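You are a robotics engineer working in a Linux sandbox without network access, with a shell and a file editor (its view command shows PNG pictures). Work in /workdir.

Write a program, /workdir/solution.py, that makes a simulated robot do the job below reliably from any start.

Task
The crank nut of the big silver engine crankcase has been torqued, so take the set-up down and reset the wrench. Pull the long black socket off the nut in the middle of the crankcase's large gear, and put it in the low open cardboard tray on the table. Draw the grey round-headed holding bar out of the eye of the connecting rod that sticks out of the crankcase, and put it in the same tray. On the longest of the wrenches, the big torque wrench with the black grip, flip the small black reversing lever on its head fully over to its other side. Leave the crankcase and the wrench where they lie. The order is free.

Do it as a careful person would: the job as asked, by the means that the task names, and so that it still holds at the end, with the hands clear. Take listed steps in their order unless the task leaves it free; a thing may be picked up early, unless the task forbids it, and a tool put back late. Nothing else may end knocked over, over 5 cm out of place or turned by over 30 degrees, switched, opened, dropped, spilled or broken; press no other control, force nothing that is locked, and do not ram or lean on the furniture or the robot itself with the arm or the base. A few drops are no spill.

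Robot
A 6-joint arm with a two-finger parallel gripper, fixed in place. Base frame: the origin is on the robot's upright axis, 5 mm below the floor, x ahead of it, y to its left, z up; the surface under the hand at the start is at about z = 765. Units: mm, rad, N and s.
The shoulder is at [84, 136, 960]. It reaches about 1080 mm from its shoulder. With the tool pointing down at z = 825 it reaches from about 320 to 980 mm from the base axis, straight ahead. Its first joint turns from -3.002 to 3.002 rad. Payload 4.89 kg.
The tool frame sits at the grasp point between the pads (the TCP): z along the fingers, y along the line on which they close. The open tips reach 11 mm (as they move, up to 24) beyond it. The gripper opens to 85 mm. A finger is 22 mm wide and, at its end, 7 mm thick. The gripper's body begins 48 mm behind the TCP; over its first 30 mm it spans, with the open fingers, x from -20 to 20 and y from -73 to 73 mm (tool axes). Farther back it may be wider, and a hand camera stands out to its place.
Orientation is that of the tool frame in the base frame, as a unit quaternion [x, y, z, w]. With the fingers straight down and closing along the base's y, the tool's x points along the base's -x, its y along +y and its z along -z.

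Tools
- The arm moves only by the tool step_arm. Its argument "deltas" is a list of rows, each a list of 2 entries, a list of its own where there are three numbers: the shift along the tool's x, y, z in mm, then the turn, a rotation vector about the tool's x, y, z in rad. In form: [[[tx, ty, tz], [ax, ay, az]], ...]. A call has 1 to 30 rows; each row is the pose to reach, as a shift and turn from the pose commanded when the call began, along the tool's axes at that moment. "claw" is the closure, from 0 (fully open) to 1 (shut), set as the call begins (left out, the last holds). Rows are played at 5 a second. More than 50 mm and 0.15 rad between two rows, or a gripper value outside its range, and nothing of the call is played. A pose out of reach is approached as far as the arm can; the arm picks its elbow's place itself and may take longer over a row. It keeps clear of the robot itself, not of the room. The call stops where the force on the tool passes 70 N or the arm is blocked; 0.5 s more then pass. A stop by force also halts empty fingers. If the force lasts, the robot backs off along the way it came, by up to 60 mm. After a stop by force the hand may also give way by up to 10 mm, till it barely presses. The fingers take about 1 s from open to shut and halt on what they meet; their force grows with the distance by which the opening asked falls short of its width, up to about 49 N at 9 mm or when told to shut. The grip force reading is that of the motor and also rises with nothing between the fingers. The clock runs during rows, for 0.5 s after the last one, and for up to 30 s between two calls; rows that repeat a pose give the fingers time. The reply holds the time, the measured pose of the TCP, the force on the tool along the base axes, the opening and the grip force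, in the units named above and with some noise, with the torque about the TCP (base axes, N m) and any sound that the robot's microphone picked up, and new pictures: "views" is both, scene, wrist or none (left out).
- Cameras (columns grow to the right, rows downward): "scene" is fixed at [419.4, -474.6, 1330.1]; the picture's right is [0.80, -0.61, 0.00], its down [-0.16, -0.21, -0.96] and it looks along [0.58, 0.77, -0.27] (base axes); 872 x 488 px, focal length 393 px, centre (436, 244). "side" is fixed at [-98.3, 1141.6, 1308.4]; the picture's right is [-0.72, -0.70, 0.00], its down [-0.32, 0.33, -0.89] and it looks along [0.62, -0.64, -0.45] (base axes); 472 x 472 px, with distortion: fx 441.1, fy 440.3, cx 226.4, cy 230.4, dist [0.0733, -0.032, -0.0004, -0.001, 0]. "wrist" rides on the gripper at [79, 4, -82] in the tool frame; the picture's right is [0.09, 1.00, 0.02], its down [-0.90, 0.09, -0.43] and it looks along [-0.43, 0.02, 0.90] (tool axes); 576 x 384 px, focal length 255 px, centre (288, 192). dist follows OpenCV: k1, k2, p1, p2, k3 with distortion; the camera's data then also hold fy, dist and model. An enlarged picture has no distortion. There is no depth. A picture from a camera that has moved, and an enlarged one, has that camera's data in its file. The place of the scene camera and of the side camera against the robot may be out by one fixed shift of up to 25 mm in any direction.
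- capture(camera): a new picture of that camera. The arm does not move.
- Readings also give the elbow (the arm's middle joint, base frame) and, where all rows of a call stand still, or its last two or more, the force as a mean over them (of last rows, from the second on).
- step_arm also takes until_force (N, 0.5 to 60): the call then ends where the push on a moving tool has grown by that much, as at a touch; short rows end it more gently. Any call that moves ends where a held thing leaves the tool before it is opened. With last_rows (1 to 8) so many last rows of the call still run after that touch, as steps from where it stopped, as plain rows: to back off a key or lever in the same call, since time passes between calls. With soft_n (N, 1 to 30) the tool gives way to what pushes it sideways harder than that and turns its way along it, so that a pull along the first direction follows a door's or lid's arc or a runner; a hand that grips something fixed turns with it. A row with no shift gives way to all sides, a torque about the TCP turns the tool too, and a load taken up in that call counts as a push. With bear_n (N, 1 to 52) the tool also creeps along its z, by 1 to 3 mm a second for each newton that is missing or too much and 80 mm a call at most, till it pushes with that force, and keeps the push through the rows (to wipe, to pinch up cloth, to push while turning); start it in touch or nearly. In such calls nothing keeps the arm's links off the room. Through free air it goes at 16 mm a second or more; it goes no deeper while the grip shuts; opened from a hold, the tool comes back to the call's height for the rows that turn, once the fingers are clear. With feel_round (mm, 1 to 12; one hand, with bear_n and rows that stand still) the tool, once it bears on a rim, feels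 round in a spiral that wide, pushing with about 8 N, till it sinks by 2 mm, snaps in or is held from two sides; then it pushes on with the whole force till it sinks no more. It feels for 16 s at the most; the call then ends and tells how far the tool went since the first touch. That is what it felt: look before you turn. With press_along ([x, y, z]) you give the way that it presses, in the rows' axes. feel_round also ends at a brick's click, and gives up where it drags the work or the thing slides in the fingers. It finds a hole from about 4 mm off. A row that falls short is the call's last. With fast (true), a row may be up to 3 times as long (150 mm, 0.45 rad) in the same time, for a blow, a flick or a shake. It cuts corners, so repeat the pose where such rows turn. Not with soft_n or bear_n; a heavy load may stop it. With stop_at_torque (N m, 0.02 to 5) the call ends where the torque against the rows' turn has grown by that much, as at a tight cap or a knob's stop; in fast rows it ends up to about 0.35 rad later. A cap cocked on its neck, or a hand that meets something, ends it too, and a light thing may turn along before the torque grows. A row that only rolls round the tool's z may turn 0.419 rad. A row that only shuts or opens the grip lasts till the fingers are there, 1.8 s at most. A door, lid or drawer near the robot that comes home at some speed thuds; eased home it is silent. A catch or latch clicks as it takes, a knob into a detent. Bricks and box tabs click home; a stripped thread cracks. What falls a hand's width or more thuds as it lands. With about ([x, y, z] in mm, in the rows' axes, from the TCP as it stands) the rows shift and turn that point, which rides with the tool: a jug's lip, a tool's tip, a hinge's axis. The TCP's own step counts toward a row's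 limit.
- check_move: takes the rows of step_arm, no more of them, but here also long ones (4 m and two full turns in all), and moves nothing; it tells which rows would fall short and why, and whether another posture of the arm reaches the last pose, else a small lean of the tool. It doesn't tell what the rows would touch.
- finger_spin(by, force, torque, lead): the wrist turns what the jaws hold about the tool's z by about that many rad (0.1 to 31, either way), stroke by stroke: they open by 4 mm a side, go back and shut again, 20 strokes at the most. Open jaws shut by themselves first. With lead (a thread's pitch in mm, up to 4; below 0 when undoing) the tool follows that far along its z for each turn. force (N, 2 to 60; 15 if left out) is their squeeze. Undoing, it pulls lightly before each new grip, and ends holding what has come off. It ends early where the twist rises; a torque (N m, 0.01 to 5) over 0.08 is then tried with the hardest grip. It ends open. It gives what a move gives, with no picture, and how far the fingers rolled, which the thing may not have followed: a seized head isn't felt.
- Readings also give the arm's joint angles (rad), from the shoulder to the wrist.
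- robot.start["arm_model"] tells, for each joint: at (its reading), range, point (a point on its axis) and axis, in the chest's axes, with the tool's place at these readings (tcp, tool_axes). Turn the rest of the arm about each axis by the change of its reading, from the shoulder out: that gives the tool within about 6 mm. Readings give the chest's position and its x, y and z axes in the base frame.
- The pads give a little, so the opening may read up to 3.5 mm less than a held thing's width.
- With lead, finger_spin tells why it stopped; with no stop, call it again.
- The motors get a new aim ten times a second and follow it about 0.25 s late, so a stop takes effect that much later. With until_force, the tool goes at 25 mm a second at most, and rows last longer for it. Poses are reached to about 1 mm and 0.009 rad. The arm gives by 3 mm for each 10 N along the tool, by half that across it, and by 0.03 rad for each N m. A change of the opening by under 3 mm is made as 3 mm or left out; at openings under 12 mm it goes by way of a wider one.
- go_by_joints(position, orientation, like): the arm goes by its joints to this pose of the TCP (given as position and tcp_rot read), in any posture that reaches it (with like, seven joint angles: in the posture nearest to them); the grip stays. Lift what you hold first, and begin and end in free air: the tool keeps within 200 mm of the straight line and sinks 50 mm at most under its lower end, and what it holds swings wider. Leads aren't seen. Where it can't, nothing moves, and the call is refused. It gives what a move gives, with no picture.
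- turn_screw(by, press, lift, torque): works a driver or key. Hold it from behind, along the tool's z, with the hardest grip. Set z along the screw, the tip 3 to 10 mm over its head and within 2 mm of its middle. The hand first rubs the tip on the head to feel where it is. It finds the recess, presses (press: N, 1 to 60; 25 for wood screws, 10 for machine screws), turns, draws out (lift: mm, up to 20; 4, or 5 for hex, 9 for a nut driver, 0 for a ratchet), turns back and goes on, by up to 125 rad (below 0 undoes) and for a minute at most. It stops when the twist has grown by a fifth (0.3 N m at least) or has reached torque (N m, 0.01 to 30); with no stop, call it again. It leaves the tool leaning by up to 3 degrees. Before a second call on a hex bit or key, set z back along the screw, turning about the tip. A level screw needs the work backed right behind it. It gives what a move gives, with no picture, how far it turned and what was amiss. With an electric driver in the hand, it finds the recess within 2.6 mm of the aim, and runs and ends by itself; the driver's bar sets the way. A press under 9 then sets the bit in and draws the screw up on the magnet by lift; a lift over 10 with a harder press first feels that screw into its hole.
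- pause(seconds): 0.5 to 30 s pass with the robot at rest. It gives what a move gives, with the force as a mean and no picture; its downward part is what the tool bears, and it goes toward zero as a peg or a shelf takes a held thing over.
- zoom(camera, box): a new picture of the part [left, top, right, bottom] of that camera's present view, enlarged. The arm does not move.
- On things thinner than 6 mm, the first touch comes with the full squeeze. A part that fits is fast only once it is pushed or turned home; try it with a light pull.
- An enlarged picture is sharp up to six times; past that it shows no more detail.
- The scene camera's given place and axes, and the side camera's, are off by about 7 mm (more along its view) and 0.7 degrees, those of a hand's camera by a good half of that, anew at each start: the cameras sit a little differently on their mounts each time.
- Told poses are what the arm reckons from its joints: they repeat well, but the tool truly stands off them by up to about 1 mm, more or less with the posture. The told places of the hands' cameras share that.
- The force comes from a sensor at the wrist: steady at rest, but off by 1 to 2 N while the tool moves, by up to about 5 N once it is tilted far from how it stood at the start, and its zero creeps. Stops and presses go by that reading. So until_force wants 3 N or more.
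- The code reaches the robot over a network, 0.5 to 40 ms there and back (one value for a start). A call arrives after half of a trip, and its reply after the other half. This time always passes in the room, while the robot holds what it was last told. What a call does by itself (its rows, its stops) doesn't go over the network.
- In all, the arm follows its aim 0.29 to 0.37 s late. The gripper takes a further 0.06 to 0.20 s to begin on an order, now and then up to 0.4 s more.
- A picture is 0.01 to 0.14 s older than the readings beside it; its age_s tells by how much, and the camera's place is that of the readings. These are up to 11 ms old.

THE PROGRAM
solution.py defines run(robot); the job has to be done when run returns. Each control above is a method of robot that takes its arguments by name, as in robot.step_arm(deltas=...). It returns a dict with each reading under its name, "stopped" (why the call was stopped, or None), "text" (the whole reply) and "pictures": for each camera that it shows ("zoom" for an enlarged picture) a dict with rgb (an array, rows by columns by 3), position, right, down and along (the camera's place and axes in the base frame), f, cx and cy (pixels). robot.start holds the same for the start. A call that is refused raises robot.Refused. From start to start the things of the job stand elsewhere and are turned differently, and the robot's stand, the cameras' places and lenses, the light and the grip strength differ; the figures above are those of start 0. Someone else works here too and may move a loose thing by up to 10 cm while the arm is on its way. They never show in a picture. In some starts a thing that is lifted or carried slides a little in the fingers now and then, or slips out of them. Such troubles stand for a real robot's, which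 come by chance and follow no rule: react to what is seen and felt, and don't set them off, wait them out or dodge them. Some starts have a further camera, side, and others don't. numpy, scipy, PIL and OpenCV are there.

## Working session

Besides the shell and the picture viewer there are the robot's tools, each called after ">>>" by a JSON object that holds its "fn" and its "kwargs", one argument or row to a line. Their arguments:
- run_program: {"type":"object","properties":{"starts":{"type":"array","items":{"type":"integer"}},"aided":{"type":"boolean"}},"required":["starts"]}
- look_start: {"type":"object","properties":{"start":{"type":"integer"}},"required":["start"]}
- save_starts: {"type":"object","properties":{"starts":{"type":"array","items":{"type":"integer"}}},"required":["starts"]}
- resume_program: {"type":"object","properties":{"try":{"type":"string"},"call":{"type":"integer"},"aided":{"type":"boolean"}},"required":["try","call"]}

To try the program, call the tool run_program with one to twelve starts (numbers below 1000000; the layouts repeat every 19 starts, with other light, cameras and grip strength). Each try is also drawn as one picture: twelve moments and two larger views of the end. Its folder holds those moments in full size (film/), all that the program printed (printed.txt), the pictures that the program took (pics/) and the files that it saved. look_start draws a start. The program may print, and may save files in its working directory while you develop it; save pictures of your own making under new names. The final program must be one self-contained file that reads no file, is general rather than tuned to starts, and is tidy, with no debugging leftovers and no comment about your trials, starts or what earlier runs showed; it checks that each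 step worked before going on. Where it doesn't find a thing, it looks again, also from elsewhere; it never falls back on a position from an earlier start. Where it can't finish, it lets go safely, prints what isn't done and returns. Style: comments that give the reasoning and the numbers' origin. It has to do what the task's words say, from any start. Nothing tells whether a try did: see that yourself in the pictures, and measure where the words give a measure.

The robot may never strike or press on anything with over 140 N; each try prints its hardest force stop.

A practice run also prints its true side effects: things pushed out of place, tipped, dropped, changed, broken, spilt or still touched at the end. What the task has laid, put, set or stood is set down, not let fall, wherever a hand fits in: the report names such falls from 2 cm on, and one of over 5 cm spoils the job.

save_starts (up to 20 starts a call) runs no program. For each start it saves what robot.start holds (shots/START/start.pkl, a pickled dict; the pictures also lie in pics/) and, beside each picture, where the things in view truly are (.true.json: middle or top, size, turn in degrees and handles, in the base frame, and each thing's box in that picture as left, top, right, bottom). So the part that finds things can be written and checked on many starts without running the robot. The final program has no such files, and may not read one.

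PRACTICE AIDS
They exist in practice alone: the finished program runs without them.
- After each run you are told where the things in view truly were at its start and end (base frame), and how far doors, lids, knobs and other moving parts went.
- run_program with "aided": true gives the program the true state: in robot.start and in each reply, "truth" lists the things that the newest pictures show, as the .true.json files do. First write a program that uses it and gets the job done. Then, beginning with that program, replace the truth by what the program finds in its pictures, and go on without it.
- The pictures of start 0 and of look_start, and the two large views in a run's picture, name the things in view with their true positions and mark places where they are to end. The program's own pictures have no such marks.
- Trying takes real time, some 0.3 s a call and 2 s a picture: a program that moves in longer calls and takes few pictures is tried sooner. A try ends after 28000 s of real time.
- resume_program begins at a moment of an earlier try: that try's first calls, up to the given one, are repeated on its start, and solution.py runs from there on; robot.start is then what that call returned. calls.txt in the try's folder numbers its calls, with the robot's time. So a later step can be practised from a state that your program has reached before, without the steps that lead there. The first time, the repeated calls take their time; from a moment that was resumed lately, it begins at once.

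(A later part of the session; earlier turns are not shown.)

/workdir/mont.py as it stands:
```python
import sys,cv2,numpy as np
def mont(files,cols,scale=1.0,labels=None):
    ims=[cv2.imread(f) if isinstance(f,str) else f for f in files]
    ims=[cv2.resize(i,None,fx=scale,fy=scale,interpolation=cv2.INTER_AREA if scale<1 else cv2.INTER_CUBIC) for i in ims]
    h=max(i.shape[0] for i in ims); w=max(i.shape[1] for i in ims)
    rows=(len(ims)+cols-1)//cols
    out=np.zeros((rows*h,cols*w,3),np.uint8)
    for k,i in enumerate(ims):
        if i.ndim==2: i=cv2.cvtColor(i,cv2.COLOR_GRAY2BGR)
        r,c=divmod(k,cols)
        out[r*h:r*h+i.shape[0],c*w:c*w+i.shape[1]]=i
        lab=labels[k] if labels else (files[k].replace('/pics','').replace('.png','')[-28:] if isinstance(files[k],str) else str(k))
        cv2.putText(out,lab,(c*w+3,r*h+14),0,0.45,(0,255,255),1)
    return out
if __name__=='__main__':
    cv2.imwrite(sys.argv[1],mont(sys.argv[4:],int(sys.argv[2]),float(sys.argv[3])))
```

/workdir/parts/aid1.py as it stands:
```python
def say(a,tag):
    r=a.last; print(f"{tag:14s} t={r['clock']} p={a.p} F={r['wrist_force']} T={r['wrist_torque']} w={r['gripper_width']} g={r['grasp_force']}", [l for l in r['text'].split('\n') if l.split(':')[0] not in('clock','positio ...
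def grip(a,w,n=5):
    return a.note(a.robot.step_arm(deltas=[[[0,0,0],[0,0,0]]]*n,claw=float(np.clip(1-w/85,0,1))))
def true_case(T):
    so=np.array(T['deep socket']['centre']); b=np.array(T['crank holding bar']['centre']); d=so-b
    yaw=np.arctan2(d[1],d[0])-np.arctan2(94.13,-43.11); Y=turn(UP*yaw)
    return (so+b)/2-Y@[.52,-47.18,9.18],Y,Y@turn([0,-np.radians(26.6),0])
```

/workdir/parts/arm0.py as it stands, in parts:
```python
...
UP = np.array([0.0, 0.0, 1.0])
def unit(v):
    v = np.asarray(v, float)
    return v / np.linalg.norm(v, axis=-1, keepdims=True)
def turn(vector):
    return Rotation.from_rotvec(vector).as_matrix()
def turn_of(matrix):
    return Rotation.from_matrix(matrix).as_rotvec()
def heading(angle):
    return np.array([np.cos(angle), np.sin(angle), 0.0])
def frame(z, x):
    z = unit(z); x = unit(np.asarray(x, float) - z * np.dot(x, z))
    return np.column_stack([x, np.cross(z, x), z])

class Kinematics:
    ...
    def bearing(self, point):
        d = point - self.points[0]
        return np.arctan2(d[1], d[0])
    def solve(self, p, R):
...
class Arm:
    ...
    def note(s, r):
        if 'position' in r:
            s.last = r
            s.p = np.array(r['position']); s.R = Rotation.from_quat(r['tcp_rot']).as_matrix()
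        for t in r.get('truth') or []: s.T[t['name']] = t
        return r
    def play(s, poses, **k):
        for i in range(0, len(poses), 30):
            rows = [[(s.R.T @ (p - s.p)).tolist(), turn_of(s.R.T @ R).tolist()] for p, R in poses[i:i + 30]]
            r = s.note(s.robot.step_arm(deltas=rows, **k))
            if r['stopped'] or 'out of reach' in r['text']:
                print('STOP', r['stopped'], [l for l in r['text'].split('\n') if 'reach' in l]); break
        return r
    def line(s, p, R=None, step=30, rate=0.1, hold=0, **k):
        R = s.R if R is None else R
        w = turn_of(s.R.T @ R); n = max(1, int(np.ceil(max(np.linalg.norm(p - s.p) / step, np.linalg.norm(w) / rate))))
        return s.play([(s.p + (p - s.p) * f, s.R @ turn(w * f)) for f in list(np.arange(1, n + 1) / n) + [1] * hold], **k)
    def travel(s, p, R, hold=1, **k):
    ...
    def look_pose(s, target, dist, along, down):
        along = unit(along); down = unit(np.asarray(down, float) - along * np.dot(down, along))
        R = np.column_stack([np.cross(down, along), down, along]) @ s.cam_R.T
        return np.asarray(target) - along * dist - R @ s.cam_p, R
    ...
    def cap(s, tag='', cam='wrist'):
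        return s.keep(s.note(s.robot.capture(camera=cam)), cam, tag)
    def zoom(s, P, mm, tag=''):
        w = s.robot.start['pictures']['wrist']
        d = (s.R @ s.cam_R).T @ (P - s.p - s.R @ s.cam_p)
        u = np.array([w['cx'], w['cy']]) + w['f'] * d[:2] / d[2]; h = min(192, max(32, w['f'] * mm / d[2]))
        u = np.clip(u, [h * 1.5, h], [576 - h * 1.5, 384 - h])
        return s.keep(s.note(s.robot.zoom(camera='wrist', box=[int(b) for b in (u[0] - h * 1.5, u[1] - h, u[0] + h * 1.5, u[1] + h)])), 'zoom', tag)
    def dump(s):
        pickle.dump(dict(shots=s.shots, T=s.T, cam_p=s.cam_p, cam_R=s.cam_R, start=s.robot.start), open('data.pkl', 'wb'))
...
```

```bash
cd /workdir; d=$(ls -d runs/* | tail -1); cut -c1-330 $d/printed.txt | sed "s/'name': 'large torque wrench reversing lever', //; s/'moves.*'pivot'/piv/; s/'shut_open.*//"; python3 mont.py v/a.jpg 3 .9 $d/pics/*zoom.png $(ls $d/pics/*side.png | tail -1)  $(ls $d/pics/*wrist.png | sed -n 4p)
```

```text
over           t=2.8 p=[ 760.8  287.2 1062.7] F=[0.1, -0.4, 1.0] T=[0.07, 0.04, 0.01] w=85.3 g=0.1 []
at             t=4.7 p=[798.9 271.3 982. ] F=[-0.1, -0.3, 0.4] T=[0.05, -0.02, 0.01] w=55.2 g=0.1 []
grip           t=7.0 p=[798.4 271.  982. ] F=[-0.6, 0.0, 0.3] T=[0.03, -0.05, 0.02] w=35.7 g=49.1 ['mean force: [-0.28, -0.07, 0.47]']
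pull           t=8.1 p=[796.3 271.7 986.2] F=[0.4, 0.4, -2.1] T=[0.0, 0.03, -0.04] w=35.7 g=49.5 []
pull           t=9.2 p=[793.5 273.  992.5] F=[0.2, -0.2, -2.1] T=[0.04, 0.04, -0.03] w=35.7 g=48.3 []
pull           t=10.3 p=[791.3 273.8 997.6] F=[0.2, 0.1, -1.8] T=[0.01, 0.05, -0.03] w=35.7 g=49.5 []
pull           t=11.4 p=[ 789.   275.8 1003.3] F=[0.3, -0.2, -2.1] T=[0.04, 0.04, -0.01] w=35.7 g=48.8 []
off            t=12.7 p=[ 755.8  288.8 1074.9] F=[-0.1, 0.1, -1.8] T=[0.0, 0.03, -0.04] w=35.7 g=49.0 []
unreachable [461.3  875.58 929.  ]
STOP None ['out of reach, approached as far as the arm can: row 6 (row 6: joint 3 at its end (1 is at the shoulder); short by 19.0 mm and 0.0 rad)']
above          t=18.9 p=[424.8 806.2 978.7] F=[0.0, -0.4, -2.3] T=[0.05, 0.0, 0.01] w=35.7 g=49.0 ['out of reach, approached as far as the arm can: row 6 (row 6: joint 3 at its end (1 is at the shoulder); short by 19.0 mm and 0.0 rad)']
STOP None ['out of reach, approached as far as the arm can: row 11 (row 11: joint 3 at its end (1 is at the shoulder); short by 4.0 mm and 0.0 rad)']
touch          t=21.8 p=[429.7 815.5 952. ] F=[0.1, 0.0, -1.4] T=[-0.01, 0.04, 0.02] w=35.7 g=48.5 ['out of reach, approached as far as the arm can: row 11 (row 11: joint 3 at its end (1 is at the shoulder); short by 4.0 mm and 0.0 rad)']
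open           t=23.7 p=[429.7 815.5 952. ] F=[0.4, -0.2, 0.7] T=[0.02, 0.08, 0.02] w=50.0 g=0.1 ['mean force: [0.33, -0.19, 0.26]', 'heard: thud']
STOP None ['out of reach, approached as far as the arm can: row 1 (row 1: joint 3 at its end (1 is at the shoulder); short by 17.0 mm and 0.0 rad)']
over bar       t=33.4 p=[ 788.4  173.3 1007.3] F=[0.1, -0.3, -0.1] T=[0.06, 0.04, 0.02] w=39.9 g=0.0 []
at             t=36.5 p=[790.2 174.5 947.2] F=[0.1, 0.0, 0.2] T=[0.0, 0.02, 0.02] w=39.9 g=0.0 []
grip           t=38.8 p=[789.8 172.3 947.6] F=[-1.2, -5.1, 1.5] T=[-0.38, 0.1, -0.16] w=21.2 g=48.8 ['mean force: [-0.98, -4.08, 0.97]']
pull           t=40.1 p=[785.3 173.4 954. ] F=[0.1, -7.0, -2.6] T=[-0.48, 0.09, -0.24] w=21.2 g=49.1 []
pull           t=41.4 p=[780.5 175.1 962.3] F=[1.2, -8.3, -2.5] T=[-0.58, 0.1, -0.33] w=21.2 g=48.6 []
pull           t=42.7 p=[774.8 177.1 971.5] F=[1.1, -8.6, -2.5] T=[-0.63, 0.1, -0.37] w=21.2 g=48.9 []
pull           t=44.0 p=[770.2 179.1 978.9] F=[0.8, -9.7, -1.8] T=[-0.82, -0.02, -0.44] w=21.2 g=49.0 []
pull           t=45.3 p=[765.8 182.4 988.3] F=[3.6, -2.2, 0.2] T=[0.24, 0.35, 0.02] w=21.2 g=48.6 []
pull           t=46.6 p=[759.9 187.5 997.8] F=[-0.1, 0.2, -1.7] T=[-0.01, -0.01, 0.0] w=20.8 g=49.0 []
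pull           t=47.9 p=[ 755.   189.9 1005.7] F=[0.4, -0.1, -2.0] T=[0.03, 0.07, 0.0] w=20.8 g=49.3 []
{'name': 'crank holding bar', 'centre': [735.0, 203.0, 1029.0], 'size': [21.0, 40.0, 117.0], 'yaw': -109.0, 'tilt': 33, 'foot_top_z': [969.0, 1089.0]}
unreachable [470.37 787.02 959.  ]
above          t=56.0 p=[471.7 786.5 883.9] F=[-0.2, -0.5, -1.6] T=[0.04, 0.0, 0.0] w=20.8 g=48.5 []
STOP stopped in row 6: the force on the tool changed by as much as was asked; the commanded pose now lies on the row's line, as far along as the tool got []
touch          t=57.8 p=[471.  786.7 873.7] F=[0.5, 0.0, -1.4] T=[-0.01, 0.04, 0.02] w=20.8 g=48.2 ["stopped in row 6: the force on the tool changed by as much as was asked; the commanded pose now lies on the row's line, as far along as the tool got"]
loosen         t=59.5 p=[470.9 786.7 873.7] F=[0.0, -0.5, 0.1] T=[0.03, 0.04, 0.02] w=20.8 g=21.2 ['mean force: [0.18, -0.37, -0.33]']
arc            t=60.8 p=[464.9 780.9 869.3] F=[-0.2, -0.9, 4.3] T=[0.13, -0.14, -0.01] w=20.8 g=21.5 []
arc            t=62.3 p=[458.3 775.3 861.9] F=[-1.7, -2.1, 6.6] T=[0.08, -0.08, 0.0] w=20.8 g=20.9 []
arc            t=63.6 p=[454.1 770.4 850.8] F=[-1.3, -1.3, 3.5] T=[0.11, -0.1, 0.02] w=20.8 g=21.3 []
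arc            t=64.9 p=[450.6 766.3 842.8] F=[-1.1, -1.4, 2.7] T=[0.16, -0.12, 0.01] w=20.8 g=21.0 []
arc            t=66.2 p=[446.7 763.2 834.3] F=[-0.9, -0.3, 1.7] T=[0.04, -0.11, 0.02] w=20.8 g=21.4 []
arc            t=67.5 p=[443.1 760.  824.5] F=[-0.5, -1.0, 1.5] T=[0.18, -0.18, 0.0] w=20.8 g=21.5 []
arc            t=68.8 p=[441.5 757.6 814.8] F=[0.9, 0.2, 1.1] T=[0.23, -0.16, -0.01] w=20.8 g=21.3 []
arc            t=70.1 p=[439.4 756.7 805.1] F=[0.1, -0.9, 2.5] T=[0.14, -0.1, -0.04] w=20.8 g=21.3 []
arc            t=71.4 p=[439.5 756.6 804.4] F=[-0.8, -2.2, 20.9] T=[-0.04, 0.05, -0.03] w=20.8 g=21.8 []
{'name': 'crank holding bar', 'centre': [412.0, 681.0, 1062.0], 'size': [21.0, 40.0, 117.0], 'yaw': -46.0, 'tilt': 28, 'foot_top_z': [1001.0, 1123.0]}
open           t=74.4 p=[439.4 756.5 804.4] F=[0.1, -0.1, 0.4] T=[0.0, 0.02, 0.0] w=40.3 g=0.0 ['mean force: [0.32, -0.17, 0.49]']
{'name': 'crank holding bar', 'centre': [412.0, 681.0, 1062.0], 'size': [21.0, 40.0, 117.0], 'yaw': -46.0, 'tilt': 28, 'foot_top_z': [1001.0, 1123.0]} {'name': 'deep socket', 'centre': [460.0, 869.0, 785.0], 'size': [36.0, 33.0, 78.0], 'yaw': -29.0, 'tilt': 91, 'foot_top_z': [768.0, 802.0]}
over lever     t=84.6 p=[769.8 470.1 828.6] F=[-0.1, -0.5, 0.5] T=[0.07, -0.02, 0.01] w=15.5 g=0.0 ['mean force: [0.27, -0.25, -0.04]']
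STOP stopped in row 14: the force on the tool changed by as much as was asked; the commanded pose now lies on the row's line, as far along as the tool got []
touch          t=87.9 p=[769.9 470.  812.9] F=[0.1, -0.1, 0.7] T=[0.05, 0.0, 0.01] w=15.5 g=0.1 ["stopped in row 14: the force on the tool changed by as much as was asked; the commanded pose now lies on the row's line, as far along as the tool got"]
back           t=89.0 p=[769.9 470.2 813.9] F=[0.3, -0.1, 0.2] T=[0.01, 0.05, 0.0] w=15.5 g=0.1 []
grip           t=91.3 p=[769.9 470.3 813.9] F=[-0.3, 0.4, 1.0] T=[-0.08, 0.1, 0.16] w=6.7 g=48.7 ['mean force: [0.16, 0.25, 0.33]']
{'centre': [767.0, 468.0, 791.0], piv: [772.0, 472.0, 789.0], 'now': -0.0, 
turn           t=92.8 p=[770.1 470.1 813.9] F=[1.1, -0.6, 0.5] T=[0.01, 0.09, -0.02] w=6.7 g=48.6 []
{'centre': [767.0, 467.0, 791.0], piv: [772.0, 472.0, 789.0], 'now': 8.5, 
turn           t=94.4 p=[770.2 469.9 813.9] F=[-0.8, 0.0, 0.9] T=[0.06, 0.03, 0.0] w=6.7 g=48.9 []
{'centre': [768.0, 466.0, 791.0], piv: [772.0, 472.0, 789.0], 'now': 18.0, 
turn           t=95.9 p=[771.1 469.4 813.8] F=[0.4, 0.3, 0.2] T=[0.01, 0.02, 0.0] w=6.7 g=49.0 []
{'centre': [769.0, 466.0, 791.0], piv: [772.0, 472.0, 789.0], 'now': 27.1, 
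turn           t=97.4 p=[771.5 469.2 813.8] F=[0.7, 0.2, 0.8] T=[-0.16, 0.1, 0.0] w=6.7 g=49.1 []
{'centre': [771.0, 465.0, 791.0], piv: [772.0, 472.0, 789.0], 'now': 36.6, 
turn           t=98.9 p=[772.  469.1 813.9] F=[0.8, -0.8, 1.2] T=[0.08, 0.07, 0.03] w=6.7 g=48.9 []
{'centre': [772.0, 465.0, 791.0], piv: [772.0, 472.0, 789.0], 'now': 45.7, 
turn           t=100.4 p=[771.7 469.4 813.8] F=[-2.5, 1.5, 0.1] T=[0.16, 0.02, -0.9] w=7.6 g=48.7 ['heard: click']
{'centre': [772.0, 465.0, 791.0], piv: [772.0, 472.0, 789.0], 'now': 50.0, 
turn           t=101.9 p=[772.1 469.8 813.9] F=[-4.3, -0.7, 0.6] T=[0.09, 0.13, -0.86] w=10.1 g=49.1 []
{'centre': [773.0, 465.0, 791.0], piv: [772.0, 472.0, 789.0], 'now': 50.0, 
open           t=104.4 p=[772.1 469.9 814. ] F=[0.3, -0.6, 0.4] T=[0.07, 0.06, 0.01] w=16.0 g=0.1 ['mean force: [0.19, -0.28, 0.21]']
```

```bash
cd /workdir && cat > parts/aid2.py <<'E'
def pos(a,n):
    t=a.T.get(n); return None if t is None else (t.get('centre') or t.get('top'),t.get('yaw'),t.get('tilt'))
def watch(a,tag,seen={}):
    for n in('card tray','large torque wrench','engine crankcase','deep socket','crank holding bar','large torque wrench reversing lever'):
        q=pos(a,n)
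        if q and n in seen and np.linalg.norm(np.subtract(q[0],seen[n][0]))>4: print('MOVED',tag,n,seen[n],q,'tcp',a.p)
        if q: seen[n]=q
def view(a,tag,tgt,dist,al,dn,mm):
    b=a.kin.bearing(tgt)
    for k in range(8):
        p,R=a.look_pose(tgt,dist,unit(al)+heading(b)*.08*k,dn)
        if a.kin.solve(p,R) is not None:
            a.travel(p,R,hold=2); q=a.zoom(tgt,mm,tag) if mm else a.cap(tag); watch(a,tag); return q
    print('no view',tag)
def run(robot):
    a=Arm(robot)
    try: job(a,robot)
    finally: a.dump()
def job(a,robot):
    watch(a,'start')
    b0=a.kin.bearing(a.p); O,Y,G=true_case(a.T); bm=a.kin.bearing(O)+.3
    for b in(b0,b0+.6*np.sign(bm-b0)):
        h=heading(b); view(a,'survey',h*750+[60,0,765],720,h*.454-UP*.891,h,0)
    O,Y,G=true_case(a.T); t=O+G@[-15,-15,0]
    for al,dn in(([0,0,-1],[1,.5,0]),([0,-.25,-1],[.5,-1,0]),([-.1,.4,-1],[-.5,1,0]),([-.1,.9,-1],[1,.5,0])): view(a,'case',t,310,G@al,G@dn,105)
    tc=np.array(a.T['card tray']['top']); B=turn(UP*a.kin.bearing(tc))
    for al in([.4,.3,-1],[.4,-.3,-1]): view(a,'tray',tc,470,B@al,B[:,0],180); a.cap('tray_wide')
    def high(p,R): 
        q=p-[60,0,0]; q[2]=0; return a.travel(q*min(1,760/np.linalg.norm(q))+[60,0,1130],R)
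    def tray():
        tr=a.T['card tray']; tc=np.array(tr['top']); h=heading(a.kin.bearing(tc))
        d=max([heading(np.radians(tr['yaw']+90*k)) for k in range(4)],key=lambda d:d@h); s=np.cross(UP,d); s*=-np.sign(s@h)
        return tc,h,d,s
    O,Y,G=true_case(a.T); phi=.26
    ax=G[:,2]; R=frame(-ax+G[:,0]*np.tan(phi),-G[:,0]); g=O+ax*66
    a.travel(g+ax*90,R); a.cap('pre'); watch(a,'pre socket')
    a.line(g,R,step=20,claw=1-55/85,hold=1); grip(a,0); say(a,'grip')
    a.line(a.p+ax*24,R,step=4); say(a,'pull'); a.line(a.p+ax*100,R); say(a,'off')
    tc,h,d,s=tray(); Rv=frame(-UP+h*np.tan(phi),-h)
    high(tc-h*60,Rv); say(a,'carried'); a.cap('held_socket'); watch(a,'held socket')
    tc,h,d,s=tray(); spot=tc+d*30+s*45; a.travel(spot+UP*150,Rv); a.cap('low'); watch(a,'low'); a.line(spot+UP*72,Rv,hold=1); say(a,'above')
    a.line(spot+UP*30,Rv,step=3,until_force=4); say(a,'touch'); print('H',a.p[2]-tc[2]); grip(a,50); a.line(a.p-Rv[:,2]*100); high(a.p,Rv)
    n=G@unit([.06,-1,-.04]); bax=G@unit([-4.6,1.2,38]); head=O+G@[5.5,-93.5,8.6]
    R=frame(n,-UP); z=R[:,0]; x=np.cross(n,z); x*=-np.sign(x@G[:,0]); R=frame(z,x); g=head-z*12
    view(a,'bar',head-bax*25,280,G@[-.1,.9,-1],G@[1,.5,0],70)
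    a.travel(g-z*90-Y[:,0]*20,R); a.zoom(head,60,'bar'); watch(a,'pre bar'); a.line(g-z*60,R,claw=1-40/85,hold=1)
    a.line(g,R,step=10,until_force=10); grip(a,0); say(a,'grip')
    a.line(a.p+bax*35,R,step=6); say(a,'pull'); a.line(a.p+bax*35,R,step=6); a.line(a.p+bax*100,R); say(a,'off')
    tc,h,d,s=tray(); Rv=frame(-UP+d*np.tan(.15),-d)
    high(tc-h*60,Rv); say(a,'carried'); a.cap('held_bar'); watch(a,'held bar')
    tc,h,d,s=tray(); spot=tc-s*30+d*0
    a.travel(spot+UP*165,Rv); a.cap('low'); watch(a,'low'); a.line(spot+UP*112,Rv,hold=1); say(a,'above')
    a.line(spot+UP*60,Rv,step=3,until_force=3); say(a,'touch'); print('H',a.p[2]-tc[2]); grip(a,19)
    L=105; t0=np.arccos(min(1,(a.p[2]-tc[2]-15)/L)); c=a.p+d*L*np.sin(t0)-UP*L*np.cos(t0)
    a.play([(c-d*L*np.sin(t)+UP*L*np.cos(t),Rv) for t in np.linspace(t0,1.55,25)[1:]],until_force=16); say(a,'arc'); print('H',a.p[2]-tc[2])
    grip(a,40); a.line(a.p-Rv[:,2]*110); high(tc-h*60,Rv); a.cap('done'); watch(a,'done')
    piv=O+Y@[-130.664,174.938,-136.518]; B=turn(UP*a.kin.bearing(piv))
    view(a,'wrench',piv-Y[:,1]*150,520,B@[.35,0,-1],B[:,0],230)
    if 'large torque wrench reversing lever' in a.T: piv=np.array(a.T['large torque wrench reversing lever']['pivot'])
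    for al,dn in(([.35,0,-1],[1,0,0]),([.2,.3,-1],[0,1,0]),([0,0,-1],[-1,.8,0])): view(a,'lev',piv,330,B@al,B@dn,42)
    piv=np.array(a.T['large torque wrench reversing lever']['pivot'])
    wa=-heading(np.radians(a.T['large torque wrench']['yaw'])); u=turn(UP*np.radians(-25))@-wa; R=frame(-UP,u); g=piv+u*3
    a.travel(g*[.95,.95,0]+UP*1030,R); a.travel(g+UP*100,R,claw=1-16/85); a.line(g+UP*34,R,hold=2); a.zoom(piv,30,'lev_near'); watch(a,'near')
    a.line(g+UP*15,R,step=1.5,until_force=4); say(a,'touch'); print('H',a.p[2]-piv[2]); a.line(a.p+UP*1.2,R,hold=1)
    grip(a,4); say(a,'grip')
    a.note(robot.step_arm(deltas=[[[0,0,0],[0,0,-.036*k]] for k in range(1,30)],about=[-3,0,0],stop_at_torque=.3)); say(a,'turn'); print('turned',np.degrees(turn_of(a.R@R.T)))
    grip(a,16); a.line(a.p+UP*60); a.zoom(piv,30,'lev_after_near'); a.travel(g*[.95,.95,0]+UP*1030,R); a.zoom(piv,40,'lev_after'); print(a.T.get('large torque wrench reversing lever'))
E
cat parts/arm0.py parts/aid1.py parts/aid2.py > solution.py; cat >> solution.py <<'E'
_run=run
def run(robot):
    import sys,io
    old=sys.stdout; sys.stdout=open('log.txt','w')
    try: _run(robot)
    finally: sys.stdout.close(); sys.stdout=old
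E
```

```text
(no output)
```

>>> {"fn": "run_program", "kwargs": {
  "starts": [1,2,3,4,5,6,7,8,9],
  "aided": true
}}

```text
start 1: the program ran to its end; ended at 137 s after 78 calls; force stops 0; side effects: none; picture: runs/006_start1/film.png
truly, at the start (base frame, mm): deep socket middle [811.0, 202.0, 969.0], turned -109.0 degrees; card tray top [453.0, 397.0, 772.0], turned -69.0 degrees; crank holding bar middle [808.0, 98.0, 907.0], turned -112.0 degrees; large torque wrench reversing lever middle [784.0, 403.0, 795.0], turned to -0.0 degrees (shut 0.0, open 50.0)
truly, at the end (base frame, mm): deep socket middle [497.0, 365.0, 811.0], turned -37.0 degrees; card tray top [454.0, 397.0, 772.0], turned -69.0 degrees; crank holding bar middle [447.0, 427.0, 787.0], turned -69.0 degrees; large torque wrench reversing lever middle [789.0, 400.0, 795.0], turned to 49.4 degrees (shut 0.0, open 50.0); crank nut middle [825.0, 195.0, 938.0], turned -109.0 degrees; large starter gear middle [831.0, 192.0, 924.0], turned to 0.0 degrees (shut 0.0, open 360.0); small idler gear middle [891.0, 214.0, 945.0], turned to -0.0 degrees (shut 0.0, open 360.0); large torque wrench square drive middle [800.0, 429.0, 799.0], turned to 0.0 degrees (shut 0.0, open 360.0); engine crankcase middle [901.0, 325.0, 861.0], turned -109.0 degrees; large torque wrench middle [734.0, 293.0, 783.0], turned -116.0 degrees; small torque wrench setting grip middle [694.0, 473.0, 785.0], turned to 0.0 degrees (shut 0.0, open 270.0); crankshaft middle [850.0, 183.0, 884.0], turned to -0.2 degrees (shut 0.0, open 360.0); bubble wrap middle [839.0, 480.0, 771.0]; connecting rod middle [820.0, 129.0, 885.0], turned to -12.3 degrees (shut 0.0, open 360.0); small torque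 wrench middle [831.0, 538.0, 785.0], turned -154.0 degrees; taper punch middle [795.0, 554.0, 775.0], turned 115.0 degrees
truly, parts that move: large torque wrench reversing lever turns from 0 (shut) to 50 (open) degrees: -0 at the start, -0 to 49.4 on the way, 49.4 at the end; large starter gear turns from 0 (shut) to 360 (open) degrees: 0 at the start, 0 to 0 on the way, 0 at the end; small idler gear turns from 0 (shut) to 360 (open) degrees: -0 at the start, -0 to -0 on the way, -0 at the end; crankshaft turns from 0 (shut) to 360 (open) degrees: -0.2 at the start, -0.2 to -0.2 on the way, -0.2 at the end; connecting rod turns from 0 (shut) to 360 (open) degrees: -12.3 at the start, -12.3 to -12 on the way, -12.3 at the end; cam chain turns from -100 (shut) to 100 (open) degrees: -1.5 at the start, -1.5 to -1.5 on the way, -1.5 at the end; chain tensioner guide turns from 0 (shut) to 12 (open) degrees: -0 at the start, -0 to -0 on the way, -0 at the end; cam chain turns from -100 (shut) to 100 (open) degrees: 1.4 at the start, 1.4 to 1.4 on the way, 1.4 at the end

start 2: the program ran to its end; ended at 138 s after 79 calls; force stops 0; side effects: none; picture: runs/006_start2/film.png
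truly, at the start (base frame, mm): deep socket middle [245.0, -770.0, 964.0], turned 160.0 degrees; card tray top [664.0, -489.0, 767.0], turned -100.0 degrees; crank holding bar middle [141.0, -765.0, 902.0], turned 156.0 degrees; large torque wrench reversing lever middle [447.0, -748.0, 790.0], turned to -0.0 degrees (shut 0.0, open 50.0); large starter gear middle [234.0, -791.0, 920.0], turned to 0.0 degrees (shut 0.0, open 360.0); connecting rod middle [173.0, -778.0, 880.0], turned to -12.3 degrees (shut 0.0, open 360.0); large torque wrench setting grip middle [128.0, -575.0, 782.0], turned to 0.0 degrees (shut 0.0, open 270.0); cam chain middle [145.0, -732.0, 812.0], turned to -3.1 degrees (shut -100.0, open 100.0); cam chain middle [142.0, -753.0, 822.0], turned to -5.5 degrees (shut -100.0, open 100.0); cam chain middle [139.0, -777.0, 833.0], turned to 1.4 degrees (shut -100.0, open 100.0); chain tensioner guide middle [87.0, -825.0, 878.0], turned to -0.0 degrees (shut 0.0, open 12.0); crankshaft middle [225.0, -809.0, 879.0], turned to -0.2 degrees (shut 0.0, open 360.0); small idler gear middle [256.0, -851.0, 940.0], turned to -0.0 degrees (shut 0.0, open 360.0); cam chain middle [135.0, -803.0, 845.0], turned to -1.5 degrees (shut -100.0, open 100.0); bottle cap middle [34.0, -923.0, 952.0], turned 172.0 degrees; hand guard bracket middle [335.0, -361.0, 812.0], turned 179.0 degrees
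truly, at the end (base frame, mm): deep socket middle [701.0, -449.0, 806.0], turned -116.0 degrees; card tray top [664.0, -489.0, 767.0], turned -100.0 degrees; crank holding bar middle [664.0, -519.0, 782.0], turned -100.0 degrees; large torque wrench reversing lever middle [444.0, -753.0, 790.0], turned to 50.0 degrees (shut 0.0, open 50.0); crank nut middle [238.0, -784.0, 934.0], turned 160.0 degrees; large starter gear middle [234.0, -791.0, 920.0], turned to 0.0 degrees (shut 0.0, open 360.0); small idler gear middle [256.0, -851.0, 940.0], turned to -0.0 degrees (shut 0.0, open 360.0); large torque wrench square drive middle [472.0, -766.0, 795.0], turned to -0.0 degrees (shut 0.0, open 360.0); engine crankcase middle [366.0, -863.0, 857.0], turned 160.0 degrees; large torque wrench middle [340.0, -693.0, 778.0], turned 151.0 degrees; crankshaft middle [225.0, -809.0, 879.0], turned to -0.2 degrees (shut 0.0, open 360.0); small torque wrench setting grip middle [519.0, -660.0, 780.0], turned to 0.0 degrees (shut 0.0, open 270.0); bubble wrap middle [523.0, -805.0, 767.0]; connecting rod middle [173.0, -778.0, 880.0], turned to -12.3 degrees (shut 0.0, open 360.0); small torque wrench middle [581.0, -798.0, 781.0], turned 114.0 degrees; taper punch middle [597.0, -763.0, 770.0], turned 24.0 degrees
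truly, parts that move: large torque wrench reversing lever turns from 0 (shut) to 50 (open) degrees: -0 at the start, -0 to 50 on the way, 50 at the end; large starter gear turns from 0 (shut) to 360 (open) degrees: 0 at the start, 0 to 0 on the way, 0 at the end; connecting rod turns from 0 (shut) to 360 (open) degrees: -12.3 at the start, -12.3 to -12.2 on the way, -12.3 at the end; large torque wrench setting grip turns from 0 (shut) to 270 (open) degrees: 0 at the start, 0 to 0 on the way, 0 at the end; cam chain turns from -100 (shut) to 100 (open) degrees: -3.1 at the start, -3.1 to -3.1 on the way, -3.1 at the end; cam chain turns from -100 (shut) to 100 (open) degrees: -5.5 at the start, -5.6 to -5.5 on the way, -5.6 at the end; cam chain turns from -100 (shut) to 100 (open) degrees: 1.4 at the start, 1.4 to 1.4 on the way, 1.4 at the end; chain tensioner guide turns from 0 (shut) to 12 (open) degrees: -0 at the start, -0 to -0 on the way, -0 at the end

start 3: the program ran to its end; ended at 134 s after 78 calls; force stops 0; side effects: none; picture: runs/006_start3/film.png
truly, at the start (base frame, mm): deep socket middle [812.0, 211.0, 956.0], turned -107.0 degrees; card tray top [438.0, 514.0, 760.0], turned -37.0 degrees; crank holding bar middle [812.0, 108.0, 894.0], turned -111.0 degrees
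truly, at the end (base frame, mm): deep socket middle [492.0, 510.0, 799.0], turned -25.0 degrees; card tray top [438.0, 514.0, 760.0], turned -37.0 degrees; crank holding bar middle [414.0, 533.0, 774.0], turned -37.0 degrees; large torque wrench reversing lever middle [784.0, 409.0, 782.0], turned to 49.4 degrees (shut 0.0, open 50.0); crank nut middle [827.0, 205.0, 926.0], turned -107.0 degrees; large starter gear middle [833.0, 202.0, 912.0], turned to 0.0 degrees (shut 0.0, open 360.0); small idler gear middle [892.0, 226.0, 932.0], turned to -0.0 degrees (shut 0.0, open 360.0); large torque wrench square drive middle [795.0, 439.0, 787.0], turned to -0.0 degrees (shut 0.0, open 360.0); engine crankcase middle [899.0, 337.0, 849.0], turned -107.0 degrees; large torque wrench middle [733.0, 301.0, 770.0], turned -114.0 degrees; small torque wrench setting grip middle [688.0, 479.0, 772.0], turned to 0.0 degrees (shut 0.0, open 270.0); crankshaft middle [852.0, 194.0, 871.0], turned to -0.2 degrees (shut 0.0, open 360.0); bubble wrap middle [832.0, 491.0, 759.0]; connecting rod middle [824.0, 139.0, 872.0], turned to -12.3 degrees (shut 0.0, open 360.0); small torque wrench middle [822.0, 549.0, 773.0], turned -153.0 degrees; taper punch middle [786.0, 563.0, 763.0], turned 117.0 degrees
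truly, parts that move: large starter gear turns from 0 (shut) to 360 (open) degrees: 0 at the start, 0 to 0 on the way, 0 at the end; small idler gear turns from 0 (shut) to 360 (open) degrees: -0 at the start, -0 to -0 on the way, -0 at the end; crankshaft turns from 0 (shut) to 360 (open) degrees: -0.2 at the start, -0.2 to -0.2 on the way, -0.2 at the end; connecting rod turns from 0 (shut) to 360 (open) degrees: -12.3 at the start, -12.3 to -12.3 on the way, -12.3 at the end; cam chain turns from -100 (shut) to 100 (open) degrees: -1.5 at the start, -1.5 to -1.5 on the way, -1.5 at the end; cam chain turns from -100 (shut) to 100 (open) degrees: 1.4 at the start, 1.4 to 1.4 on the way, 1.4 at the end; chain tensioner guide turns from 0 (shut) to 12 (open) degrees: -0 at the start, -0 to -0 on the way, -0 at the end; cam chain turns from -100 (shut) to 100 (open) degrees: -5.5 at the start, -5.6 to -5.5 on the way, -5.6 at the end

start 4: the program ran to its end; ended at 136 s after 78 calls; force stops 0; side effects: none; picture: runs/006_start4/film.png
truly, at the start (base frame, mm): deep socket middle [779.0, 291.0, 965.0], turned -105.0 degrees; card tray top [456.0, 751.0, 768.0], turned -28.0 degrees; crank holding bar middle [784.0, 187.0, 903.0], turned -108.0 degrees; large torque wrench reversing lever middle [739.0, 490.0, 791.0], turned to -0.0 degrees (shut 0.0, open 50.0); large torque wrench setting grip middle [596.0, 157.0, 783.0], turned to 0.0 degrees (shut 0.0, open 270.0); large starter gear middle [801.0, 282.0, 920.0], turned to 0.0 degrees (shut 0.0, open 360.0)
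truly, at the end (base frame, mm): deep socket middle [509.0, 757.0, 807.0], turned -20.0 degrees; card tray top [456.0, 751.0, 768.0], turned -28.0 degrees; crank holding bar middle [430.0, 767.0, 782.0], turned -28.0 degrees; large torque wrench reversing lever middle [745.0, 487.0, 791.0], turned to 50.0 degrees (shut 0.0, open 50.0); crank nut middle [795.0, 285.0, 934.0], turned -105.0 degrees; large starter gear middle [801.0, 282.0, 920.0], turned to 0.0 degrees (shut 0.0, open 360.0); small idler gear middle [859.0, 309.0, 941.0], turned to -0.0 degrees (shut 0.0, open 360.0); large torque wrench square drive middle [750.0, 518.0, 795.0], turned to -0.0 degrees (shut 0.0, open 360.0); engine crankcase middle [861.0, 420.0, 857.0], turned -105.0 degrees; large torque wrench middle [712.0, 372.0, 779.0], turned -105.0 degrees; small torque wrench setting grip middle [644.0, 553.0, 781.0], turned to 0.0 degrees (shut 0.0, open 270.0); crankshaft middle [820.0, 275.0, 880.0], turned to -0.3 degrees (shut 0.0, open 360.0); bubble wrap middle [788.0, 571.0, 767.0]; connecting rod middle [794.0, 220.0, 881.0], turned to -12.2 degrees (shut 0.0, open 360.0); small torque wrench middle [776.0, 628.0, 781.0], turned -150.0 degrees; taper punch middle [739.0, 641.0, 771.0], turned 119.0 degrees
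truly, parts that move: large torque wrench reversing lever turns from 0 (shut) to 50 (open) degrees: -0 at the start, -0 to 50 on the way, 50 at the end; large torque wrench setting grip turns from 0 (shut) to 270 (open) degrees: 0 at the start, 0 to 0 on the way, 0 at the end; large starter gear turns from 0 (shut) to 360 (open) degrees: 0 at the start, 0 to 0 on the way, 0 at the end; small idler gear turns from 0 (shut) to 360 (open) degrees: -0 at the start, -0 to -0 on the way, -0 at the end; crankshaft turns from 0 (shut) to 360 (open) degrees: -0.2 at the start, -0.3 to -0.2 on the way, -0.3 at the end; connecting rod turns from 0 (shut) to 360 (open) degrees: -12.3 at the start, -12.3 to -12.2 on the way, -12.2 at the end; cam chain turns from -100 (shut) to 100 (open) degrees: -1.5 at the start, -1.5 to -1.5 on the way, -1.5 at the end; cam chain turns from -100 (shut) to 100 (open) degrees: 1.4 at the start, 1.4 to 1.4 on the way, 1.4 at the end

start 5: the program ran to its end; ended at 145 s after 79 calls; force stops 0; side effects: none; picture: runs/006_start5/film.png
truly, at the start (base frame, mm): deep socket middle [693.0, -521.0, 957.0], turned -157.0 degrees; card tray top [851.0, 112.0, 761.0], turned 149.0 degrees; crank holding bar middle [614.0, -588.0, 895.0], turned -161.0 degrees; large torque wrench reversing lever middle [826.0, -368.0, 783.0], turned to -0.0 degrees (shut 0.0, open 50.0); funnel middle [610.0, -138.0, 819.0], turned 91.0 degrees; large torque wrench setting grip middle [475.0, -458.0, 776.0], turned to 0.0 degrees (shut 0.0, open 270.0); large starter gear middle [700.0, -544.0, 913.0], turned to 0.0 degrees (shut 0.0, open 360.0); large torque wrench middle [711.0, -400.0, 771.0], turned -166.0 degrees; connecting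 rod middle [646.0, -576.0, 874.0], turned to -12.3 degrees (shut 0.0, open 360.0); crankshaft middle [705.0, -563.0, 873.0], turned to -0.2 degrees (shut 0.0, open 360.0); small torque wrench setting grip middle [819.0, -254.0, 774.0], turned to 0.0 degrees (shut 0.0, open 270.0); small idler gear middle [756.0, -573.0, 934.0], turned to -0.0 degrees (shut 0.0, open 360.0)
truly, at the end (base frame, mm): deep socket middle [854.0, 58.0, 800.0], turned -73.0 degrees; card tray top [851.0, 112.0, 761.0], turned 149.0 degrees; crank holding bar middle [869.0, 136.0, 776.0], turned -121.0 degrees; large torque wrench reversing lever middle [827.0, -373.0, 783.0], turned to 49.3 degrees (shut 0.0, open 50.0); crank nut middle [698.0, -537.0, 927.0], turned -157.0 degrees; large starter gear middle [700.0, -544.0, 913.0], turned to 0.0 degrees (shut 0.0, open 360.0); small idler gear middle [756.0, -573.0, 934.0], turned to -0.0 degrees (shut 0.0, open 360.0); large torque wrench square drive middle [857.0, -363.0, 788.0], turned to -0.0 degrees (shut 0.0, open 360.0); engine crankcase middle [846.0, -507.0, 850.0], turned -157.0 degrees; large torque wrench middle [711.0, -401.0, 771.0], turned -165.0 degrees; small torque wrench setting grip middle [819.0, -254.0, 774.0], turned to 0.0 degrees (shut 0.0, open 270.0); crankshaft middle [705.0, -563.0, 873.0], turned to -0.2 degrees (shut 0.0, open 360.0); bubble wrap middle [921.0, -358.0, 760.0]; connecting rod middle [646.0, -576.0, 874.0], turned to -12.3 degrees (shut 0.0, open 360.0); small torque wrench middle [958.0, -313.0, 774.0], turned 157.0 degrees; taper punch middle [946.0, -276.0, 764.0], turned 67.0 degrees
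truly, parts that move: large torque wrench reversing lever turns from 0 (shut) to 50 (open) degrees: -0 at the start, -0 to 49.3 on the way, 49.3 at the end; large torque wrench setting grip turns from 0 (shut) to 270 (open) degrees: 0 at the start, 0 to 0 on the way, 0 at the end; large starter gear turns from 0 (shut) to 360 (open) degrees: 0 at the start, 0 to 0 on the way, 0 at the end; connecting rod turns from 0 (shut) to 360 (open) degrees: -12.3 at the start, -12.3 to -12.2 on the way, -12.3 at the end; crankshaft turns from 0 (shut) to 360 (open) degrees: -0.2 at the start, -0.2 to -0.2 on the way, -0.2 at the end; small torque wrench setting grip turns from 0 (shut) to 270 (open) degrees: 0 at the start, 0 to 0 on the way, 0 at the end; small idler gear turns from 0 (shut) to 360 (open) degrees: -0 at the start, -0 to -0 on the way, -0 at the end; cam chain turns from -100 (shut) to 100 (open) degrees: -1.5 at the start, -1.5 to -1.5 on the way, -1.5 at the end

start 6: the program ran to its end; ended at 144 s after 79 calls; force stops 0; side effects: none; picture: runs/006_start6/film.png
truly, at the start (base frame, mm): deep socket middle [828.0, 134.0, 960.0], turned -114.0 degrees; card tray top [523.0, 612.0, 764.0], turned 152.0 degrees; crank holding bar middle [816.0, 31.0, 898.0], turned -118.0 degrees; large torque wrench reversing lever middle [820.0, 337.0, 786.0], turned to -0.0 degrees (shut 0.0, open 50.0)
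truly, at the end (base frame, mm): deep socket middle [498.0, 660.0, 803.0], turned -29.0 degrees; card tray top [523.0, 612.0, 764.0], turned 152.0 degrees; crank holding bar middle [552.0, 603.0, 779.0], turned -28.0 degrees; large torque wrench reversing lever middle [826.0, 334.0, 786.0], turned to 50.0 degrees (shut 0.0, open 50.0); crank nut middle [842.0, 126.0, 930.0], turned -114.0 degrees; large starter gear middle [848.0, 122.0, 916.0], turned to 0.0 degrees (shut 0.0, open 360.0); small idler gear middle [910.0, 139.0, 937.0], turned to -0.0 degrees (shut 0.0, open 360.0); large torque wrench square drive middle [836.0, 364.0, 791.0], turned to -0.0 degrees (shut 0.0, open 360.0); engine crankcase middle [930.0, 249.0, 853.0], turned -114.0 degrees; large torque wrench middle [776.0, 225.0, 774.0], turned -113.0 degrees; small torque wrench setting grip middle [737.0, 415.0, 777.0], turned to 0.0 degrees (shut 0.0, open 270.0); crankshaft middle [866.0, 112.0, 876.0], turned to -0.2 degrees (shut 0.0, open 360.0); bubble wrap middle [882.0, 409.0, 763.0]; connecting rod middle [831.0, 61.0, 877.0], turned to -12.3 degrees (shut 0.0, open 360.0); small torque wrench middle [879.0, 468.0, 777.0], turned -160.0 degrees; taper punch middle [845.0, 486.0, 767.0], turned 110.0 degrees
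truly, parts that move: large torque wrench reversing lever turns from 0 (shut) to 50 (open) degrees: -0 at the start, -0 to 50 on the way, 50 at the end; large starter gear turns from 0 (shut) to 360 (open) degrees: 0 at the start, 0 to 0 on the way, 0 at the end; small idler gear turns from 0 (shut) to 360 (open) degrees: -0 at the start, -0 to -0 on the way, -0 at the end; crankshaft turns from 0 (shut) to 360 (open) degrees: -0.2 at the start, -0.2 to -0.2 on the way, -0.2 at the end; connecting rod turns from 0 (shut) to 360 (open) degrees: -12.3 at the start, -12.3 to -12.3 on the way, -12.3 at the end; cam chain turns from -100 (shut) to 100 (open) degrees: -1.5 at the start, -1.5 to -1.5 on the way, -1.5 at the end; cam chain turns from -100 (shut) to 100 (open) degrees: 1.4 at the start, 1.4 to 1.4 on the way, 1.4 at the end; chain tensioner guide turns from 0 (shut) to 12 (open) degrees: -0 at the start, -0 to -0 on the way, -0 at the end

start 7: the program ran to its end; ended at 138 s after 78 calls; force stops 0; side effects: none; picture: runs/006_start7/film.png
truly, at the start (base frame, mm): deep socket middle [817.0, 234.0, 962.0], turned -106.0 degrees; card tray top [496.0, 566.0, 765.0], turned -91.0 degrees; crank holding bar middle [819.0, 130.0, 900.0], turned -110.0 degrees; large torque wrench reversing lever middle [781.0, 434.0, 788.0], turned to -0.0 degrees (shut 0.0, open 50.0)
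truly, at the end (base frame, mm): deep socket middle [451.0, 597.0, 804.0], turned -7.0 degrees; card tray top [496.0, 566.0, 765.0], turned -91.0 degrees; crank holding bar middle [525.0, 570.0, 780.0], turned -1.0 degrees; large torque wrench reversing lever middle [785.0, 432.0, 788.0], turned to 50.0 degrees (shut 0.0, open 50.0); crank nut middle [832.0, 228.0, 931.0], turned -106.0 degrees; large starter gear middle [838.0, 225.0, 917.0], turned to 0.0 degrees (shut 0.0, open 360.0); small idler gear middle [896.0, 250.0, 938.0], turned to -0.0 degrees (shut 0.0, open 360.0); large torque wrench square drive middle [796.0, 461.0, 792.0], turned to -0.0 degrees (shut 0.0, open 360.0); engine crankcase middle [901.0, 361.0, 854.0], turned -106.0 degrees; large torque wrench middle [732.0, 324.0, 776.0], turned -115.0 degrees; small torque wrench setting grip middle [688.0, 499.0, 778.0], turned to 0.0 degrees (shut 0.0, open 270.0); crankshaft middle [856.0, 217.0, 877.0], turned to -0.2 degrees (shut 0.0, open 360.0); bubble wrap middle [832.0, 514.0, 765.0]; connecting rod middle [829.0, 162.0, 878.0], turned to -12.3 degrees (shut 0.0, open 360.0); small torque wrench middle [821.0, 571.0, 779.0], turned -152.0 degrees; taper punch middle [785.0, 585.0, 768.0], turned 118.0 degrees
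truly, parts that move: large torque wrench reversing lever turns from 0 (shut) to 50 (open) degrees: -0 at the start, -0 to 50 on the way, 50 at the end; large starter gear turns from 0 (shut) to 360 (open) degrees: 0 at the start, 0 to 0 on the way, 0 at the end; small idler gear turns from 0 (shut) to 360 (open) degrees: -0 at the start, -0 to -0 on the way, -0 at the end; crankshaft turns from 0 (shut) to 360 (open) degrees: -0.2 at the start, -0.2 to -0.2 on the way, -0.2 at the end; connecting rod turns from 0 (shut) to 360 (open) degrees: -12.3 at the start, -12.3 to -12 on the way, -12.3 at the end; cam chain turns from -100 (shut) to 100 (open) degrees: -1.5 at the start, -1.5 to -1.5 on the way, -1.5 at the end; cam chain turns from -100 (shut) to 100 (open) degrees: 1.4 at the start, 1.4 to 1.4 on the way, 1.4 at the end; chain tensioner guide turns from 0 (shut) to 12 (open) degrees: -0 at the start, -0 to -0 on the way, -0 at the end

start 8: the program ran to its end; ended at 134 s after 78 calls; force stops 0; side effects: none; picture: runs/006_start8/film.png
truly, at the start (base frame, mm): deep socket middle [435.0, 720.0, 952.0], turned -63.0 degrees; card tray top [37.0, 630.0, 756.0], turned -24.0 degrees; crank holding bar middle [508.0, 646.0, 890.0], turned -66.0 degrees; large torque wrench reversing lever middle [272.0, 840.0, 778.0], turned to -0.0 degrees (shut 0.0, open 50.0); lid middle [267.0, 392.0, 967.0], turned 79.0 degrees; motor oil bottle middle [267.0, 392.0, 863.0], turned 79.0 degrees; large torque wrench setting grip middle [389.0, 497.0, 770.0], turned to 0.0 degrees (shut 0.0, open 270.0); large starter gear middle [457.0, 728.0, 908.0], turned to 0.0 degrees (shut 0.0, open 360.0); connecting rod middle [494.0, 677.0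, 868.0], turned to -12.3 degrees (shut 0.0, open 360.0); cam chain middle [483.0, 625.0, 800.0], turned to -3.1 degrees (shut -100.0, open 100.0); cam chain middle [500.0, 638.0, 810.0], turned to -5.5 degrees (shut -100.0, open 100.0); crankshaft middle [476.0, 735.0, 868.0], turned to -0.2 degrees (shut 0.0, open 360.0); cam chain middle [519.0, 654.0, 821.0], turned to 1.4 degrees (shut -100.0, open 100.0); chain tensioner guide middle [589.0, 654.0, 866.0], turned to -0.0 degrees (shut 0.0, open 12.0); small idler gear middle [482.0, 787.0, 928.0], turned to -0.0 degrees (shut 0.0, open 360.0); cam chain middle [539.0, 671.0, 834.0], turned to -1.5 degrees (shut -100.0, open 100.0)
truly, at the end (base frame, mm): deep socket middle [90.0, 638.0, 795.0], turned 10.0 degrees; card tray top [37.0, 630.0, 756.0], turned -24.0 degrees; crank holding bar middle [11.0, 648.0, 770.0], turned -24.0 degrees; large torque wrench reversing lever middle [276.0, 842.0, 778.0], turned to 50.0 degrees (shut 0.0, open 50.0); crank nut middle [450.0, 726.0, 922.0], turned -63.0 degrees; large starter gear middle [457.0, 728.0, 908.0], turned to 0.0 degrees (shut 0.0, open 360.0); small idler gear middle [482.0, 787.0, 928.0], turned to -0.0 degrees (shut 0.0, open 360.0); large torque wrench square drive middle [263.0, 870.0, 783.0], turned to -0.0 degrees (shut 0.0, open 360.0); engine crankcase middle [409.0, 871.0, 845.0], turned -62.0 degrees; large torque wrench middle [312.0, 727.0, 766.0], turned -71.0 degrees; small torque wrench setting grip middle [159.0, 824.0, 769.0], turned to 0.0 degrees (shut 0.0, open 270.0); crankshaft middle [476.0, 735.0, 868.0], turned to -0.2 degrees (shut 0.0, open 360.0); bubble wrap middle [254.0, 934.0, 755.0]; connecting rod middle [494.0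, 677.0, 868.0], turned to -12.3 degrees (shut 0.0, open 360.0); small torque wrench middle [206.0, 968.0, 769.0], turned -108.0 degrees; taper punch middle [170.0, 953.0, 758.0], turned 162.0 degrees
truly, parts that move: large torque wrench reversing lever turns from 0 (shut) to 50 (open) degrees: -0 at the start, -0 to 50 on the way, 50 at the end; large torque wrench setting grip turns from 0 (shut) to 270 (open) degrees: 0 at the start, 0 to 0 on the way, 0 at the end; large starter gear turns from 0 (shut) to 360 (open) degrees: 0 at the start, 0 to 0 on the way, 0 at the end; connecting rod turns from 0 (shut) to 360 (open) degrees: -12.3 at the start, -12.3 to -12.3 on the way, -12.3 at the end; cam chain turns from -100 (shut) to 100 (open) degrees: -3.1 at the start, -3.1 to -3.1 on the way, -3.1 at the end; cam chain turns from -100 (shut) to 100 (open) degrees: -5.5 at the start, -5.6 to -5.5 on the way, -5.6 at the end; crankshaft turns from 0 (shut) to 360 (open) degrees: -0.2 at the start, -0.2 to -0.2 on the way, -0.2 at the end; cam chain turns from -100 (shut) to 100 (open) degrees: 1.4 at the start, 1.4 to 1.4 on the way, 1.4 at the end

start 9: the program ran to its end; ended at 141 s after 79 calls; force stops 0; side effects: none; picture: runs/006_start9/film.png
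truly, at the start (base frame, mm): deep socket middle [784.0, 162.0, 956.0], turned -111.0 degrees; card tray top [503.0, 761.0, 760.0], turned 133.0 degrees; crank holding bar middle [777.0, 59.0, 894.0], turned -115.0 degrees
truly, at the end (base frame, mm): deep socket middle [553.0, 747.0, 799.0], turned -7.0 degrees; card tray top [503.0, 761.0, 760.0], turned 133.0 degrees; crank holding bar middle [482.0, 783.0, 774.0], turned -47.0 degrees; large torque wrench reversing lever middle [770.0, 361.0, 782.0], turned to 49.4 degrees (shut 0.0, open 50.0); crank nut middle [798.0, 154.0, 926.0], turned -111.0 degrees; large starter gear middle [805.0, 151.0, 912.0], turned to 0.0 degrees (shut 0.0, open 360.0); small idler gear middle [865.0, 171.0, 933.0], turned to -0.0 degrees (shut 0.0, open 360.0); large torque wrench square drive middle [782.0, 390.0, 787.0], turned to -0.0 degrees (shut 0.0, open 360.0); engine crankcase middle [879.0, 282.0, 849.0], turned -111.0 degrees; large torque wrench middle [710.0, 257.0, 770.0], turned -118.0 degrees; crankshaft middle [822.0, 142.0, 872.0], turned to -0.2 degrees (shut 0.0, open 360.0); small torque wrench setting grip middle [678.0, 437.0, 773.0], turned to 0.0 degrees (shut 0.0, open 270.0); bubble wrap middle [823.0, 439.0, 759.0]; connecting rod middle [791.0, 89.0, 873.0], turned to -12.3 degrees (shut 0.0, open 360.0); small torque wrench middle [816.0, 498.0, 773.0], turned -156.0 degrees; taper punch middle [781.0, 514.0, 762.0], turned 113.0 degrees
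truly, parts that move: large starter gear turns from 0 (shut) to 360 (open) degrees: 0 at the start, 0 to 0 on the way, 0 at the end; small idler gear turns from 0 (shut) to 360 (open) degrees: -0 at the start, -0 to -0 on the way, -0 at the end; crankshaft turns from 0 (shut) to 360 (open) degrees: -0.2 at the start, -0.2 to -0.2 on the way, -0.2 at the end; connecting rod turns from 0 (shut) to 360 (open) degrees: -12.3 at the start, -12.3 to -12.2 on the way, -12.3 at the end; cam chain turns from -100 (shut) to 100 (open) degrees: -1.5 at the start, -1.5 to -1.5 on the way, -1.5 at the end; chain tensioner guide turns from 0 (shut) to 12 (open) degrees: -0 at the start, -0 to -0 on the way, -0 at the end; cam chain turns from -100 (shut) to 100 (open) degrees: 1.4 at the start, 1.4 to 1.4 on the way, 1.4 at the end; cam chain turns from -100 (shut) to 100 (open) degrees: -5.5 at the start, -5.6 to -5.5 on the way, -5.6 at the end
```

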